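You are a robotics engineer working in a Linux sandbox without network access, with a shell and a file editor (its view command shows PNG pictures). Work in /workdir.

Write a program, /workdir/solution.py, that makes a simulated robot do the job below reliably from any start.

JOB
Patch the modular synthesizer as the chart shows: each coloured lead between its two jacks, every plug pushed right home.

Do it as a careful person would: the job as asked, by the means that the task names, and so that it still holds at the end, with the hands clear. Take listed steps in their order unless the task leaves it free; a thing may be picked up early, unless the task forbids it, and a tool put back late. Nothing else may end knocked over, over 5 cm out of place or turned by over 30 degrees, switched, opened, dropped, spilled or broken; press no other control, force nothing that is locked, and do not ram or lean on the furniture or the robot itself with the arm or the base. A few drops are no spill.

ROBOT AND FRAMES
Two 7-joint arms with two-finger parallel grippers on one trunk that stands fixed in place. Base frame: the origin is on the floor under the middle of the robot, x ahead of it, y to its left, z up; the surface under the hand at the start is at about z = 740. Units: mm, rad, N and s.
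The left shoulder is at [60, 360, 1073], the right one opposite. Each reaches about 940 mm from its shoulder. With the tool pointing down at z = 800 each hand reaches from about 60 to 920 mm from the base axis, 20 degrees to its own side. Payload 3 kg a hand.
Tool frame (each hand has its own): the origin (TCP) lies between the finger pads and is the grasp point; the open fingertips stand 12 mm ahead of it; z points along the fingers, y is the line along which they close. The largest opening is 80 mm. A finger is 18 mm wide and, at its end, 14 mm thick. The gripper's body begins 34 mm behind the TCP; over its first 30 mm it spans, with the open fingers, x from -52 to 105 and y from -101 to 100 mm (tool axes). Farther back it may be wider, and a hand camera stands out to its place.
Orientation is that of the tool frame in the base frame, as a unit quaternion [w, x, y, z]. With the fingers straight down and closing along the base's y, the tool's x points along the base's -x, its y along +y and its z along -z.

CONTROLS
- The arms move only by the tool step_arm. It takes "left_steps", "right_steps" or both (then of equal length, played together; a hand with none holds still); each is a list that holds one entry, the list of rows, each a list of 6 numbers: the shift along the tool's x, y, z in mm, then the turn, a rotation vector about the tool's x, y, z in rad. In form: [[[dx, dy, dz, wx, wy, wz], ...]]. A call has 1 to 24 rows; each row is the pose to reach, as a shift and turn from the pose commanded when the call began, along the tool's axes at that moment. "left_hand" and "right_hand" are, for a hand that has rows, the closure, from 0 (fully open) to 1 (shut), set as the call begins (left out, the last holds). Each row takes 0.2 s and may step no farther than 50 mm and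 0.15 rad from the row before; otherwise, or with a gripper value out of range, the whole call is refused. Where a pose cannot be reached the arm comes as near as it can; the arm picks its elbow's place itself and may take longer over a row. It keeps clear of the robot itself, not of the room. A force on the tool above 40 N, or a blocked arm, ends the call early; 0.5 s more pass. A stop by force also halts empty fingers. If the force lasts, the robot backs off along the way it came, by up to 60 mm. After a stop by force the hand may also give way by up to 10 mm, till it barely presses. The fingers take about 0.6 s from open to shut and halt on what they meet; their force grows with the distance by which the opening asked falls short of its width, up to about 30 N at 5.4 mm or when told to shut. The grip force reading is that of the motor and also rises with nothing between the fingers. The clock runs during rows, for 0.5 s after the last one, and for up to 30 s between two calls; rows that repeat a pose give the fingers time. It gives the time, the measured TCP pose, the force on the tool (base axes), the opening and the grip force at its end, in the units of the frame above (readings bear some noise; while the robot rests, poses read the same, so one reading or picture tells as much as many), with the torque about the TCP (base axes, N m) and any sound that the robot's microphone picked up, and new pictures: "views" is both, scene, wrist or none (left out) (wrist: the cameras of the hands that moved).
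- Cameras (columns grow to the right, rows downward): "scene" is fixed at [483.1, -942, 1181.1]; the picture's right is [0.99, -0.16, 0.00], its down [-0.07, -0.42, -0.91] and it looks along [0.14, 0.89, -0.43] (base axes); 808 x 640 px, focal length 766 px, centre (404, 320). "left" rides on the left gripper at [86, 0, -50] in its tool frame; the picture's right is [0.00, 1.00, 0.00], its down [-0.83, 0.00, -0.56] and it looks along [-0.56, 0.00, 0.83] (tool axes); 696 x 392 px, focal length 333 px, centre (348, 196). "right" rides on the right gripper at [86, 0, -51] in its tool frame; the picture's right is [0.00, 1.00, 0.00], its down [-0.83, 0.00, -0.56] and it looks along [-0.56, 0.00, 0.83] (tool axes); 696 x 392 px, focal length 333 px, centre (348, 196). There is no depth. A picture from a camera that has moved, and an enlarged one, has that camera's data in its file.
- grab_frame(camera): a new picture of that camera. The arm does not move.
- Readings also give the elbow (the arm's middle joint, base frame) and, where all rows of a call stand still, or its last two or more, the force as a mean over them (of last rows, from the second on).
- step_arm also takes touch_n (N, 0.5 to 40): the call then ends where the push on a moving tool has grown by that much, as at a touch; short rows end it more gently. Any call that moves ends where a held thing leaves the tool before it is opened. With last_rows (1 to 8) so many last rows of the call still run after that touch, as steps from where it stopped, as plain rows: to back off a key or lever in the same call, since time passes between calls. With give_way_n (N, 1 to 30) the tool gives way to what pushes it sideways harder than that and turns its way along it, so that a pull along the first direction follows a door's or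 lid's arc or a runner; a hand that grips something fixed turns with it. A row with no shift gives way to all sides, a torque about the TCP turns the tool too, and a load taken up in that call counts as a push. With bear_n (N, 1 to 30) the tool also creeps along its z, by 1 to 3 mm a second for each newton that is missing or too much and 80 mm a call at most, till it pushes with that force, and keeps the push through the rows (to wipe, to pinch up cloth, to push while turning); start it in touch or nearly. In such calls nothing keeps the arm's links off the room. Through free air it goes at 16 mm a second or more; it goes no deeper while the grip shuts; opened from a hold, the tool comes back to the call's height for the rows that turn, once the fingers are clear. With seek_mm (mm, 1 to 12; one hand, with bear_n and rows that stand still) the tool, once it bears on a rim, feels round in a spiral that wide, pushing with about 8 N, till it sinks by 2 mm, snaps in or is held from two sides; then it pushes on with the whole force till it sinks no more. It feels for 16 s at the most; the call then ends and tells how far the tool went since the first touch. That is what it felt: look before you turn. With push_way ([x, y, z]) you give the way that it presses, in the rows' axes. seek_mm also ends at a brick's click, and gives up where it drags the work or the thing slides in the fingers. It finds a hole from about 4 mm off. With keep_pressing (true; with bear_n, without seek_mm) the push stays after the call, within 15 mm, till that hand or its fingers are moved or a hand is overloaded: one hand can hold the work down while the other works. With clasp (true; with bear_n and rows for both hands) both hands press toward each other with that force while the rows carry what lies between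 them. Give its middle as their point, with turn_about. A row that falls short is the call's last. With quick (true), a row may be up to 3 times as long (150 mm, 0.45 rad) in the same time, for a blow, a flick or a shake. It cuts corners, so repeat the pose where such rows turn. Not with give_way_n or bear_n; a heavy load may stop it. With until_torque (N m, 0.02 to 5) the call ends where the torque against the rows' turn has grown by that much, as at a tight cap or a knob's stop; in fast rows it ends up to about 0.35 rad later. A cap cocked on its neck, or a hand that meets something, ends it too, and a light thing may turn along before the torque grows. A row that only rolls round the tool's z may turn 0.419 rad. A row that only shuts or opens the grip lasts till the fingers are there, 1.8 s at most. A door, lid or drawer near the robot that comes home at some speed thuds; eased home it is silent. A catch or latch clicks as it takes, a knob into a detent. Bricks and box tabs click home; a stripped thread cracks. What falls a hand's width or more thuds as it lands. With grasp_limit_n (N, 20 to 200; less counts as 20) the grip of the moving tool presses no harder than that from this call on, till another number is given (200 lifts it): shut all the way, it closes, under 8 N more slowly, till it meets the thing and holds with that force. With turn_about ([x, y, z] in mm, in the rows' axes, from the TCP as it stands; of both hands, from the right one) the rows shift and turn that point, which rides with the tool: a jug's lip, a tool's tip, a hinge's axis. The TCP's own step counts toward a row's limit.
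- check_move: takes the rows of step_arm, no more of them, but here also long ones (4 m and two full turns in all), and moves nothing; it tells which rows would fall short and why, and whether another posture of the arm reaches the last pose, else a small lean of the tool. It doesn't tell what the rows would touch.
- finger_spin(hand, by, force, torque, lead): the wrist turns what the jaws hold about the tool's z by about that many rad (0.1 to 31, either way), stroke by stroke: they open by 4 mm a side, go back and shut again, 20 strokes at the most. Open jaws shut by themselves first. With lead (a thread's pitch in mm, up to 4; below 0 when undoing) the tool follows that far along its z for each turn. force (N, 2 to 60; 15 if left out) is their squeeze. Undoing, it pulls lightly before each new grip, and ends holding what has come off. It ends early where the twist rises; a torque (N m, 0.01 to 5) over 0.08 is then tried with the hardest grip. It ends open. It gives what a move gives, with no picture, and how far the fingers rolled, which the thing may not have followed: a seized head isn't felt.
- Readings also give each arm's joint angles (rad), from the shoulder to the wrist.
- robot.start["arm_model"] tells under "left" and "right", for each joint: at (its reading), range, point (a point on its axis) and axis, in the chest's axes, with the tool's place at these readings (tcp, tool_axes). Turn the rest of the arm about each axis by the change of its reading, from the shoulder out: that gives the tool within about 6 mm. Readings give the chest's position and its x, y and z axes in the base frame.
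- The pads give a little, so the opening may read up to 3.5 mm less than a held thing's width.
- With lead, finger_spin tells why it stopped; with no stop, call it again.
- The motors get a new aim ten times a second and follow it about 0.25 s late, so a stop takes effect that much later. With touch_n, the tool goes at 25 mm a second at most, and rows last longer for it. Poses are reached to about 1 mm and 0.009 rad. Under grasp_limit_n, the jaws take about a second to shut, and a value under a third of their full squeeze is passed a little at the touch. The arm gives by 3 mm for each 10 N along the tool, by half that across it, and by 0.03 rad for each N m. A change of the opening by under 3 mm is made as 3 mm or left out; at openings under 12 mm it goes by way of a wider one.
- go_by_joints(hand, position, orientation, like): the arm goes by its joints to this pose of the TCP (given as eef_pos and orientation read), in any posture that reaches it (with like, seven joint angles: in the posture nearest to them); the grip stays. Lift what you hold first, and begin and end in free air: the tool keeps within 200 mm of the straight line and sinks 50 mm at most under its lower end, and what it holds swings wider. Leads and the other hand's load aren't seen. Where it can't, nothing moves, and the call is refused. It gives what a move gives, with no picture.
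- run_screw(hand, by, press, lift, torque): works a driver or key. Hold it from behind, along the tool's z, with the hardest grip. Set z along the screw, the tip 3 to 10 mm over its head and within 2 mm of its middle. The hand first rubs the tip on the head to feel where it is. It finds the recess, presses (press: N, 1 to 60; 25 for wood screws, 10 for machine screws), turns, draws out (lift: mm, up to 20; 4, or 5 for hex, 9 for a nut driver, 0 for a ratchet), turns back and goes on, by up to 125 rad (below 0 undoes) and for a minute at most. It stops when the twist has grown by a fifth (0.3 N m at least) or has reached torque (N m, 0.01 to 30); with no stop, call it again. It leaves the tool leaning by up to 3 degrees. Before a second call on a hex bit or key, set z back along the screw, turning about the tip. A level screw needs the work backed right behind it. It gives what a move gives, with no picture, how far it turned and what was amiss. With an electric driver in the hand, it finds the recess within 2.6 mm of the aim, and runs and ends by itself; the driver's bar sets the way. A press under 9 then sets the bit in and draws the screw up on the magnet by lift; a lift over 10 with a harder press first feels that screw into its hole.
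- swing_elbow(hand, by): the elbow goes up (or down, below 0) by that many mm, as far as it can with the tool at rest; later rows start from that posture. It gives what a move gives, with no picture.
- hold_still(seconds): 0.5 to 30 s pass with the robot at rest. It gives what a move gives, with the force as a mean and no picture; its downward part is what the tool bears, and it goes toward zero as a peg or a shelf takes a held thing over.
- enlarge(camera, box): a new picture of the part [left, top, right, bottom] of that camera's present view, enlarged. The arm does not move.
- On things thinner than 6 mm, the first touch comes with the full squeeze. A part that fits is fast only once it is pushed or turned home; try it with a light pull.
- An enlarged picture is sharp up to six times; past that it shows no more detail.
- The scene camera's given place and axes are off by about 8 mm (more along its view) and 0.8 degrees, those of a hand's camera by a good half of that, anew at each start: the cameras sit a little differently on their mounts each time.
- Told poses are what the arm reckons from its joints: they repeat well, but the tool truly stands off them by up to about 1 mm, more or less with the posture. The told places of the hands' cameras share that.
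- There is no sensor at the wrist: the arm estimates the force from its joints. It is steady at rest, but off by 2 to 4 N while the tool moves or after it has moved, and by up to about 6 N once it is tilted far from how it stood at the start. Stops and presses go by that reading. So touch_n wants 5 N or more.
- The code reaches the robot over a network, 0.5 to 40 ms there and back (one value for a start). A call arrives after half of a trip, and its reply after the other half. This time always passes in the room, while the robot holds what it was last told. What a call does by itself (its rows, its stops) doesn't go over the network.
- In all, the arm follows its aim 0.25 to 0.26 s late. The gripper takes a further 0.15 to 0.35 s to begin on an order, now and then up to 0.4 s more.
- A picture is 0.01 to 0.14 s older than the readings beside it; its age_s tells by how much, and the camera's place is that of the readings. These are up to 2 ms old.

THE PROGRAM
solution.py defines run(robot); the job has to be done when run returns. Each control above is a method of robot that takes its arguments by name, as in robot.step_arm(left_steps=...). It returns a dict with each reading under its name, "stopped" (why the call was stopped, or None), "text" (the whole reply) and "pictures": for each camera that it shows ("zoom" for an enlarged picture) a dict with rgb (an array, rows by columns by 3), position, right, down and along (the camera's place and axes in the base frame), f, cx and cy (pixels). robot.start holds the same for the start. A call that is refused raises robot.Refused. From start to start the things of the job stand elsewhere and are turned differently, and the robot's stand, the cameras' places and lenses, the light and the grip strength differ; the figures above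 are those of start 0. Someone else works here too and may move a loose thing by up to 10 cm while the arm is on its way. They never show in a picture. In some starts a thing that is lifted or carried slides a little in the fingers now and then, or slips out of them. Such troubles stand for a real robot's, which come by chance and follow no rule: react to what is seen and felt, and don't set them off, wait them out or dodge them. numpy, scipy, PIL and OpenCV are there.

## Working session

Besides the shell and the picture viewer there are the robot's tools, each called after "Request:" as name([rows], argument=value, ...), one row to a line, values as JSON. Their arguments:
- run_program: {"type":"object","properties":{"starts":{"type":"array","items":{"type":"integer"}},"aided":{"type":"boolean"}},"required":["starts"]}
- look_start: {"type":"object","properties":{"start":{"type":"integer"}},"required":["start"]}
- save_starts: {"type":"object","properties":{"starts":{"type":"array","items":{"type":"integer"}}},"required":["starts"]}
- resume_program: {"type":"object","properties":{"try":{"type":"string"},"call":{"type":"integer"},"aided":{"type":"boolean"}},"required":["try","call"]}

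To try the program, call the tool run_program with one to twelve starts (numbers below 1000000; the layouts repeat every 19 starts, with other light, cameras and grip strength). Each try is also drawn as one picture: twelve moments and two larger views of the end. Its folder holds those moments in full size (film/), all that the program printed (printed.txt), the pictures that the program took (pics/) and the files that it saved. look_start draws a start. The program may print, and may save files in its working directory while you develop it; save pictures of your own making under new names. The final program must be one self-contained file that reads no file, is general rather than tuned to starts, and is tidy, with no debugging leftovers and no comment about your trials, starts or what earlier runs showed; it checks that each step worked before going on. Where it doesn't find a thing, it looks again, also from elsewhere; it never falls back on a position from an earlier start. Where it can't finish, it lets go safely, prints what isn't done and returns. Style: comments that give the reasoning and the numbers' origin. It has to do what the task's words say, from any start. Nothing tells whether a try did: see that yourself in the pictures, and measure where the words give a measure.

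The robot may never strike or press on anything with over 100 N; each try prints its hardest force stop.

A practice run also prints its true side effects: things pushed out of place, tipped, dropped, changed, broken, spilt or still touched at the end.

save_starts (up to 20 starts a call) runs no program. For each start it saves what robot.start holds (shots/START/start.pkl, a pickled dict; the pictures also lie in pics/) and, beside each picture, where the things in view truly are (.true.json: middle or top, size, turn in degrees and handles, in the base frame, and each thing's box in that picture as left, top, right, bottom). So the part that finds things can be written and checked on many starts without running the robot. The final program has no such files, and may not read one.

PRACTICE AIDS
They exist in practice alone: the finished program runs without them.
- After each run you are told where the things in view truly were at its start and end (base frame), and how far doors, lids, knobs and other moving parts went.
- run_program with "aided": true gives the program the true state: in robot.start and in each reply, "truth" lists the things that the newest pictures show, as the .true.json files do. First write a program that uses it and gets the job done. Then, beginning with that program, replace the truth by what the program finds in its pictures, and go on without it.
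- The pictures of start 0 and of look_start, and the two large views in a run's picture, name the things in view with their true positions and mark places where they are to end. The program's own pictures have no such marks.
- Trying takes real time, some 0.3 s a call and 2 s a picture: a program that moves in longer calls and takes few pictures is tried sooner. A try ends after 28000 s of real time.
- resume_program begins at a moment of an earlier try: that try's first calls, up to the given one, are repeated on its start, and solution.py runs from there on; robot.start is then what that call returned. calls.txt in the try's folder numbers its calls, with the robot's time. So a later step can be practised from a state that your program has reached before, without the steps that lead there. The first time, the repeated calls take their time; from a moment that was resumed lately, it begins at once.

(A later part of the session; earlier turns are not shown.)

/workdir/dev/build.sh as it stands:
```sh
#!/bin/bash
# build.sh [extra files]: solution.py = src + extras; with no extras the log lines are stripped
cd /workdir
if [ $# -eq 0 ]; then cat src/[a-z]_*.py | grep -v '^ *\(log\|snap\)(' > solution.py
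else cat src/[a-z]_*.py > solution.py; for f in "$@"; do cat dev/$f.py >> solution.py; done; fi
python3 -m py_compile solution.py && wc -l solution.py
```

View /workdir/dev/m0.png

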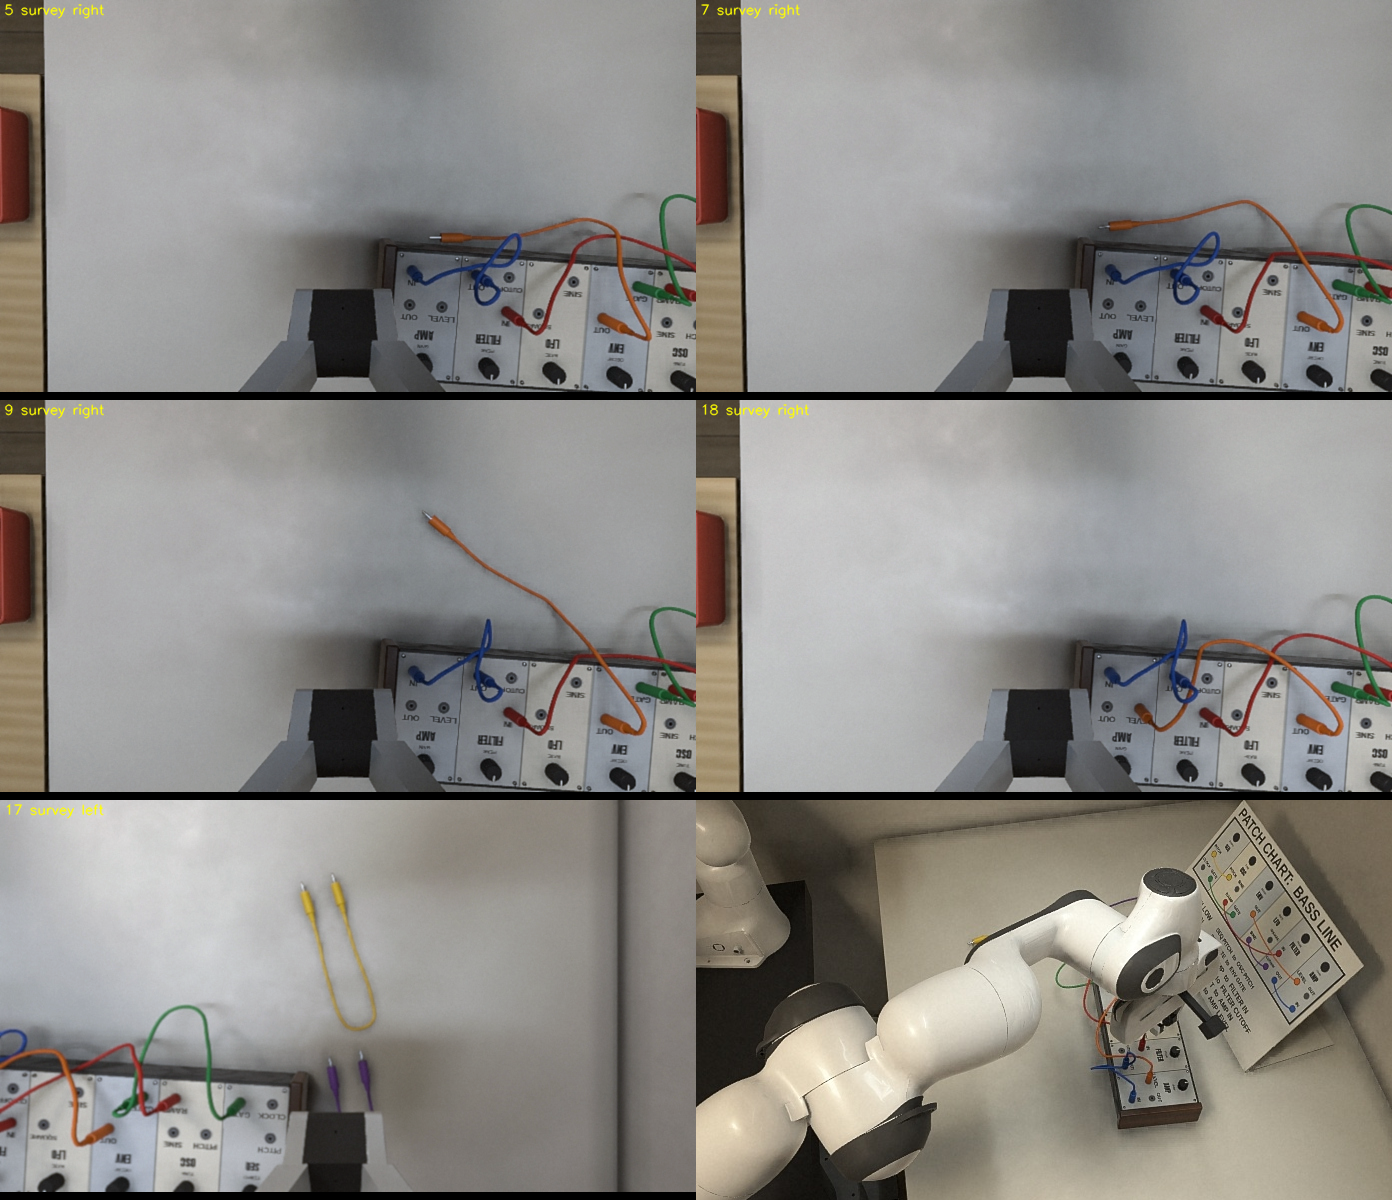

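```bash
cd /workdir; cat src/c_panel.py src/d_chart.py; dev/build.sh; awk 'length>100{n++} length>110{m++} END{print n, m}' solution.py; awk 'length>105{print FILENAME": "FNR": "$0}' src/*.py | grep -v ' log('
```

```text
# ---------------------------------------------------------------------------- the panel

class Panel:
    """Where the synthesizer stands: the middle of its front row of jacks, and its yaw."""

    def __init__(self, origin, yaw):
        self.origin, self.yaw = np.array(origin, float), float(yaw)
        self.axes = turn("z", yaw)
        self.z = self.origin[2]
        self.table = self.z - CASE_HEIGHT
        self.jacks = self.origin + JACK_XY @ self.axes[:, :2].T

    def local(self, points):
        return (np.asarray(points, float) - self.origin) @ self.axes

    def distance(self, points):
        """How far points are from the case, seen from above; below 0 inside it."""
        local = self.local(points)
        x = np.maximum(CASE_X[0] - local[..., 0], local[..., 0] - CASE_X[1])
        y = np.abs(local[..., 1]) - CASE_Y
        return np.hypot(np.maximum(x, 0), np.maximum(y, 0)) + np.minimum(np.maximum(x, y), 0)

    def floor(self, point):
        """The height of the top under a point."""
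        return self.z if point[2] > self.z and self.distance(point) < 0 else self.table

    def in_work_area(self, points):
        """Which points are over the table, but not behind the case, where the chart stands."""
        local = self.local(points)
        behind = (local[..., 0] > CASE_X[1] + 20) & (np.abs(local[..., 1]) < CASE_Y + 20)
        return ~behind & (np.abs(points[..., 0] - 600) < 400) & (np.abs(points[..., 1]) < 570)


def find_rings(view, z, x_range, y_range):
    """The places on the plane z that are dark in a ring and brighter all round it."""
    points = grid(x_range, y_range, z)
    plan = cv2.GaussianBlur(view.sample(view.brightness(), points), (0, 0), 0.7)

    def shifted(offset):
        move = np.float32([[1, 0, -offset[1]], [0, 1, -offset[0]]])
        return cv2.warpAffine(plan, move, plan.shape[::-1])

    steps = [shifted(way * (RING_RADIUS + 1.8)) - shifted(way * (RING_RADIUS - 1.6))
             for way in circle(10)]
    score = np.sort(steps, axis=0)[2] * view.inside(points, 8)  # a label may spoil two ways
    return points[(score > 0.07) & (score >= cv2.dilate(score, np.ones((13, 13))))]


def fit_ring(view, guess, share=0.7):
    """The middle of the ring near guess, from at least that share of its outer edge, or None."""
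    ways, radii = circle(48), np.arange(3.6, 9.0, 0.1)
    brightness, coloured = view.brightness(), view.mask()
    middle = np.array(guess, float)
    for _ in range(3):
        points = middle + ways[:, None] * radii[:, None]
        rise = cv2.GaussianBlur(view.sample(brightness, points), (15, 1), 2.5)
        rise = rise[:, 8:] - rise[:, :-8]
        edge = radii[4:-4][rise.argmax(1)]
        seen = (rise.max(1) > 0.08) & (view.sample(coloured, points, 1).max(1) < 0.5)
        if seen.mean() < share:
            return None
        edges = (middle + ways * edge[:, None])[seen, :2]
        fit = least_squares(
            lambda c: np.append(np.linalg.norm(edges - c[:2], axis=1) - c[2], c[2] - RING_RADIUS),
            [*middle[:2], RING_RADIUS], loss="cauchy", f_scale=0.2)
        middle[:2] = fit.x[:2]
    round_enough = (np.abs(fit.fun[:-1]) < 0.45).sum() >= share * len(ways)
    # Blur makes a dark ring look up to a millimetre smaller.
    return middle if round_enough and -1.6 < fit.x[2] - RING_RADIUS < 0.7 else None


def match_panel(rings, z):
    """The panel whose jacks lie on most of the rings, or None if too few do."""
    needed = 11  # shifted along itself, the pattern matches 9 jacks at the most
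    if len(rings) < needed:
        return None
    tree, best = cKDTree(rings[:, :2]), (0.0, None)
    for yaw in np.arange(-60.0, 60.0, 0.75):
        pattern = JACK_XY @ turn("z", yaw)[:2, :2].T
        origins = (rings[:, None, :2] - pattern).reshape(-1, 2)
        misses = tree.query(origins[:, None] + pattern, distance_upper_bound=9.0)[0]
        scores = np.maximum(1 - (misses / 9.0) ** 2, 0).sum(1)
        if scores.max() > best[0]:
            best = (scores.max(), Panel([*origins[scores.argmax()], z], yaw))
    matched = (tree.query(best[1].jacks[:, :2])[0] < 9.0).sum()
    return best[1] if matched >= needed else None


def sight_jacks(view, panel):
    """The jacks that a view shows near their expected places, as (indices, pixels)."""
    low, high = panel.jacks.min(0) - 30, panel.jacks.max(0) + 30
    rings = find_rings(view, panel.z, (low[0], high[0]), (low[1], high[1]))
    misses, indices = cKDTree(panel.jacks).query(rings)
    fits = [(i, fit_ring(view, ring)) for ring, miss, i in zip(rings, misses, indices) if miss < 15]
    fits = [(i, view.project(ring)) for i, ring in fits if ring is not None]
    return [i for i, _ in fits], np.array([pixel for _, pixel in fits])


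def calibrate(views, panel):
    """Fit the panel's place and both cameras' mounting errors to the rings in all the views.

    Each view may also stand off by the arm's own error. The task gives the sizes: about 4 mm and
    0.5 degrees for a mount, under 1 mm for an arm. Returns the panel, the mounts and the misfit.
    """
    sights = [(view, *sight_jacks(view, panel)) for view in views]
    sights = [sight for sight in sights if len(sight[1]) >= 3]
    if min(sum(sight[0].hand == hand for sight in sights) for hand in HANDS) < 3:
        raise Trouble("a camera sees too little of the panel")
    mount_size = np.repeat([4.0, np.radians(0.5)], 3)
    arm_size = np.repeat([0.4, np.radians(0.05)], 3)

    def unpack(x):
        mounts = dict(zip(HANDS, x[4:16].reshape(2, 6) * mount_size))
        return Panel(panel.origin + x[:3], panel.yaw + x[3]), mounts

    def misses(x):
        fitted, mounts = unpack(x)
        result = []
        for (view, index, pixels), own in zip(sights, x[16:].reshape(-1, 6)):
            view.remount(mounts[view.hand] + own * arm_size)
            result.append((view.project(fitted.jacks[index]) - pixels).ravel() * 333 / view.f)
        return np.concatenate(result)

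    x = np.zeros(16 + 6 * len(sights))
    for scale in (20.0, 0.5):  # first in plain squares, then deaf to a misread ring
        x = least_squares(lambda x: np.append(np.arcsinh(misses(x) / scale) * scale / 0.15, x[4:]),
                          x).x
    misfit = np.median(np.abs(misses(x)))
    fitted, mounts = unpack(x)
    for view in views:
        view.remount(mounts[view.hand])
    return fitted, mounts, misfit


def panel_plan(views, panel, margin=0):
    """The fine detail of the panel's plane in its own axes, at 2 mm a pixel, less leads and hands."""
    points = grid((CASE_X[0] - margin, CASE_X[1] + margin), (-CASE_Y - margin, CASE_Y + margin), 0, 2.0)
    points = panel.origin + points @ panel.axes.T
    total, count = 0.0, 0.0
    for view in views:
        plan = view.sample(cv2.GaussianBlur(view.brightness(), (0, 0), 1.0), points)
        shown = view.shows(points) & (view.sample(view.mask(), points) < 0.1)
        shown = cv2.erode(np.float32(shown), np.ones((5, 5)))
        total += np.clip(plan - cv2.GaussianBlur(plan, (0, 0), 2.0), -0.15, 0.15) * shown
        count += shown
    return total / np.maximum(count, 1)


def track_panel(views, panel, known):
    """Where the panel is now, found by sliding its known plan over the views.

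    It may have gone 130 mm and turned 30 degrees, a little more than anyone is said to move a thing.
    """
    reach, rim = 65, 30  # pixels; the rim gives the plan room to turn
    seen, known = panel_plan(views, panel, 2 * (reach + rim)), np.pad(known, rim)
    pivot = (rim + CASE_Y / 2, rim - CASE_X[0] / 2)
    yaws = np.arange(-60, 61) / 2
    turned = [cv2.warpAffine(known, cv2.getRotationMatrix2D(pivot, yaw, 1), known.shape[::-1])
              for yaw in yaws]
    scores = np.array([cv2.matchTemplate(seen, plan, cv2.TM_CCORR) for plan in turned]) / (known ** 2).sum()
    # A score is the share of the plan that is seen again; chance alone gives a few hundredths.
    unmoved = scores[59:62, reach - 1:reach + 2, reach - 1:reach + 2].max()
    if scores.max() < max(0.08, 1.4 * unmoved):
        return panel
    yaw, *shift = np.unravel_index(scores.argmax(), scores.shape)
    return Panel(panel.origin + panel.axes[:, :2] @ np.subtract(shift, reach) * 2, panel.yaw + yaws[yaw])


# ---------------------------------------------------------------------------- the chart

def find_dots(views):
    """The round coloured spots in views from one place, as (leftward, upward) slopes of their
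    rays and their colours."""
    ahead = views[0].axes[:, 2]
    left = unit(np.cross(UP, ahead))
    frame = np.stack([left, np.cross(ahead, left), ahead], 1)
    dots, colours = [], []
    for view in views:
        mask = np.uint8(view.mask())
        depth = cv2.GaussianBlur(cv2.distanceTransform(mask, cv2.DIST_L2, 5), (0, 0), 1.0)
        peaks = (depth > 2.8) & (depth < 20) & (depth >= cv2.dilate(depth, np.ones((9, 9))))
        for row, column in np.argwhere(peaks):
            rays = view.ray([column, row] + circle(24)[:, :2] * (2 * depth[row, column] + 2))
            if view.sample(view.mask(), view.place + 100 * rays, 1).mean() > 0.45:
                continue  # a bar or a patch, not a dot with a thin line at it
            ray = view.ray([column, row]) @ frame
            dot = ray[:2] / ray[2]
            if all(np.linalg.norm(dot - other) > 0.008 for other in dots):
                core = np.s_[row - 2:row + 3, column - 2:column + 3]
                dots.append(dot)
                colours.append(max(HUES, key=lambda colour: view.mask(colour)[core].sum()))
    return np.array(dots), colours


def read_chart(views):
    """The chart's diagram is a drawing of the panel with a coloured dot on each jack in use.

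    Three neighbouring dots taken for three neighbouring jacks give a trial map from the picture to
    the panel, which is then grown into a homography. Returns {colour: (jack, jack)}, or None.
    """
    dots, colours = find_dots(views)
    if len(dots) < 6:
        return None
    jack_tree = cKDTree(JACK_XY)
    jack_triples = JACK_XY[[(i, *pair) for i, near in enumerate(jack_tree.query(JACK_XY, 7)[1])
                            for pair in itertools.permutations(near[1:], 2)]]
    dots_h = np.column_stack([dots, np.ones(len(dots))])
    trials = []
    for i, near in enumerate(cKDTree(dots).query(dots, 4)[1]):
        for pair in itertools.combinations(near[1:], 2):
            maps = np.linalg.pinv(dots_h[[i, *pair]]) @ jack_triples
            # The pattern is the same upside down: up has to be the back row and left the left.
            maps = maps[(maps[:, 1, 0] > 500 / 3) & (maps[:, 0, 1] > 500 / 3)
                        & (np.linalg.det(maps[:, :2]) < 0)]
            placed = dots_h @ maps
            trials += zip((jack_tree.query(placed)[0] < 10).sum(1), placed)
    best = {}
    for _, placed in sorted(trials, key=lambda trial: -trial[0])[:60]:
        for tolerance in (10, 12, 10, 8, 4):
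            misses, jacks = jack_tree.query(placed)
            near = misses < tolerance
            homography = None
            if near.sum() >= 6:
                homography = cv2.findHomography(dots[near], JACK_XY[jacks[near]])[0]
            if homography is None:
                break
            placed = cv2.perspectiveTransform(dots[None], homography)[0]
        else:
            found = {int(jacks[i]): colours[i] for i in np.flatnonzero(near)}
            best = max(best, found, key=len)
    chart = {colour: tuple(jack for jack in sorted(best) if best[jack] == colour)
             for colour in HUES if colour in best.values()}
    return chart if len(best) >= 6 and all(len(pair) == 2 for pair in chart.values()) else None
1801 solution.py
55 2
src/c_panel.py: 162:     scores = np.array([cv2.matchTemplate(seen, plan, cv2.TM_CCORR) for plan in turned]) / (known ** 2).sum()
src/h_job.py: 135:                 and all(np.all(np.linalg.norm((low - panel.jacks[jack])[:, :2], axis=1) > gap + BODY_RADIUS)
src/h_job.py: 141:         if (min(self.arms.spare_reach(grasp.hand, place, grasp.axes) for place in (grasp.place, above)) < 5
src/h_job.py: 307:             if self.clear(option.place, option.axes, 3) and arms.spare_reach(hand, option.place, option.axes) > -15:
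src/h_job.py: 471:         costs = np.linalg.norm(points - sleeve, axis=1) + 9 * np.maximum(points[:, 0] - CASE_X[0] + 40, 0)
src/h_job.py: 474:                       for place in ([min(x + 20, CASE_X[0] - 24), y, 0], [CASE_X[0] - 115, sleeve[1], 0]))
src/h_job.py: 495:             point = self.panel.origin + self.panel.axes @ [-115, JACK_XY[anchor, 1] + 40 * SIDE[giver], 140]
src/h_job.py: 511:             arms.go(inserter, expected.front + take @ [0, side * np.sign(take[0, 1]), -125], take, opening=32)
src/h_job.py: 587:         offsets = {index: view.on_plane(pixel, self.panel.z) - jacks[index] for index, pixel in sighted.items()}
src/h_job.py: 592:         arms.go(hand, self.panel.jacks[jack] + 70 * UP - axes @ held.tip, axes, speed=110)  # over the plugs
src/h_job.py: 628:         """Push on a standing plug's shoulder with the fingers shut round its sleeve: that can't slide."""
src/h_job.py: 631:         arms.go(hand, jack_place + (max(proud, 0) + BODY + FINGERTIP + 1.5) * UP, axes, speed=60, opening=19)
src/h_job.py: 674:         unsure = {jack: colour for colour, pair in self.chart.items() for jack in pair if jack in self.seated}
src/h_job.py: 728:                 return self.lay_out(grasp.hand, colour) if anchor is None else self.drag_out(colour, grasp)
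```

```bash
cd /workdir; awk 'length>100{print substr(FILENAME,5,1)":"FNR":"$0}' src/*.py | grep -v ' log('
```

```text
c:138:    """The fine detail of the panel's plane in its own axes, at 2 mm a pixel, less leads and hands."""
c:139:    points = grid((CASE_X[0] - margin, CASE_X[1] + margin), (-CASE_Y - margin, CASE_Y + margin), 0, 2.0)
c:154:    It may have gone 130 mm and turned 30 degrees, a little more than anyone is said to move a thing.
c:162:    scores = np.array([cv2.matchTemplate(seen, plan, cv2.TM_CCORR) for plan in turned]) / (known ** 2).sum()
c:168:    return Panel(panel.origin + panel.axes[:, :2] @ np.subtract(shift, reach) * 2, panel.yaw + yaws[yaw])
e:175:            fits = [(0.0, fit_plug(views, colour, guess, lying_at(floor), 2.0))] if height == 0 else []
e:176:            fits += [(0.1, fit_plug(views, colour, Plug(guess.front, guess.way + slope * UP), anyhow))
e:180:                    best = max(best, (plug.match - handicap - off / 200, plug), key=lambda fit: fit[0])
f:41:        """Joint angles for a pose with the upper arm hardly rolled, which keeps the elbow up and in."""
f:130:        """The place, drawn in toward the shoulder as far as the hand needs; axes None keeps them."""
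f:191:        """Go to a pose by the joints, in the posture nearest to angles. Returns whether it could."""
g:23:        """The lead's plugs that lie on the table or the panel, each from the view that fits best."""
g:25:            found = [plug for view in self.views for plug in find_plugs(view, colour, self.panel.table)
g:28:                found += [plug for view in self.views for plug in find_plugs(view, colour, self.panel.z)
g:32:                if all(np.linalg.norm(plug.middle - known.middle) > 18 for known in self._plugs[colour]):
g:37:        return colour not in self.begun and len(self.on_panel[colour]) > 100  # pixels: 30 mm of cord
g:45:        return min(cKDTree(others[:, :2]).query(np.atleast_2d(points)[:, :2], 5)[0][:, -1].min(), 40.0)
g:59:        """1 if the lead's other plug lies to the left of this one's pin, -1 to the right, else 0."""
g:133:        # Up to 120 mm from the plug, this leaves the rest of the cord slack and the hand off the case.
h:29:        self.colour = self.holder = self.grasp = None  # the lead in work, who has it, and from where
h:44:        """Both hands look from one pose, mirrored, if they reach it; yaw turns the camera outward."""
h:48:        goals = {hand: goal for hand, goal in goals.items() if self.arms.spare_reach(hand, *goal) > 0}
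h:81:        for place, lean in (((-130, 160, 390), -22), ((-130, 200, 330), -30), ((-60, 150, 350), -15)):
h:83:                tiles = [self.arms.enlarge(view.hand, (column, 225), 278) for column in (170, 348, 526)]
h:135:                and all(np.all(np.linalg.norm((low - panel.jacks[jack])[:, :2], axis=1) > gap + BODY_RADIUS)
h:141:        if (min(self.arms.spare_reach(grasp.hand, place, grasp.axes) for place in (grasp.place, above)) < 5
h:148:        cramped = max(grasp.place[1] - self.arms.wall + 180, -SIDE[grasp.hand] * grasp.place[1] - 60, 0)
h:164:            if self.arms.spare_reach(hand, place, axes) > spare and abs(twist - cord_heading) < best[0]:
h:169:        """Where a plug's cord should point: to the robot, or a little in front of the other plug."""
h:180:            tight, too_far = (self.insertion_axes(inserter, jack, 0, turn("y", -lean)[:, 2], 5) is None
h:200:        """The cheapest (cost, grasp) that gets hold of the lead at all, by a plug or by its cord."""
h:209:        for points in [self.scene.on_table[colour]] + [self.scene.on_panel[colour]] * (not anchored):
h:285:        """Look from both sides of the grasp and correct it: the lead may have been moved meanwhile."""
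h:288:            place = arms.within_reach(hand, grasp.place + 70 * UP + side * grasp.axes[:, 1], grasp.axes)
h:307:            if self.clear(option.place, option.axes, 3) and arms.spare_reach(hand, option.place, option.axes) > -15:
h:336:        """Take hold of a lead, and lift it unless its other plug is in. Returns the grasp as made."""
h:355:        """Where a hand can press the case down, a hand's breadth from the other, which is at beside.
h:383:        """Where to pull a lead to from under the case: low and along its plug, as across it slips."""
h:471:        costs = np.linalg.norm(points - sleeve, axis=1) + 9 * np.maximum(points[:, 0] - CASE_X[0] + 40, 0)
h:474:                      for place in ([min(x + 20, CASE_X[0] - 24), y, 0], [CASE_X[0] - 115, sleeve[1], 0]))
h:495:            point = self.panel.origin + self.panel.axes @ [-115, JACK_XY[anchor, 1] + 40 * SIDE[giver], 140]
h:503:        meant = np.array([GIVER_COVER - 9, 0, FINGERTIP - BODY_RADIUS])  # the plug's front, in the giver
h:511:            arms.go(inserter, expected.front + take @ [0, side * np.sign(take[0, 1]), -125], take, opening=32)
h:568:        """The plug's pose in the hand. The jaws centre it; it can only slide or swing between them."""
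h:576:        plug = max((fit_plug([view], colour, guess.carried_by(view.tool), doubts) for guess in guesses),
h:587:        offsets = {index: view.on_plane(pixel, self.panel.z) - jacks[index] for index, pixel in sighted.items()}
h:592:        arms.go(hand, self.panel.jacks[jack] + 70 * UP - axes @ held.tip, axes, speed=110)  # over the plugs
h:609:            if arms.count("snap") > snaps or (-PIN - 4 < miss[2] < -2.5 and np.hypot(*miss[:2]) < 4):
h:616:        arms.press(hand, HOME_FORCE if arms.count("snap") > snaps else 24, proud + 3, arms.force(hand))
h:628:        """Push on a standing plug's shoulder with the fingers shut round its sleeve: that can't slide."""
h:631:        arms.go(hand, jack_place + (max(proud, 0) + BODY + FINGERTIP + 1.5) * UP, axes, speed=60, opening=19)
h:651:        """Pull a lead's one plug out again and lift the lead. Returns the hand and the plug in it."""
h:674:        unsure = {jack: colour for colour, pair in self.chart.items() for jack in pair if jack in self.seated}
h:728:                return self.lay_out(grasp.hand, colour) if anchor is None else self.drag_out(colour, grasp)
h:797:            colours = [colour for colour in self.left_to_do() if self.tries[colour] < TRIES_PER_LEAD]
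```

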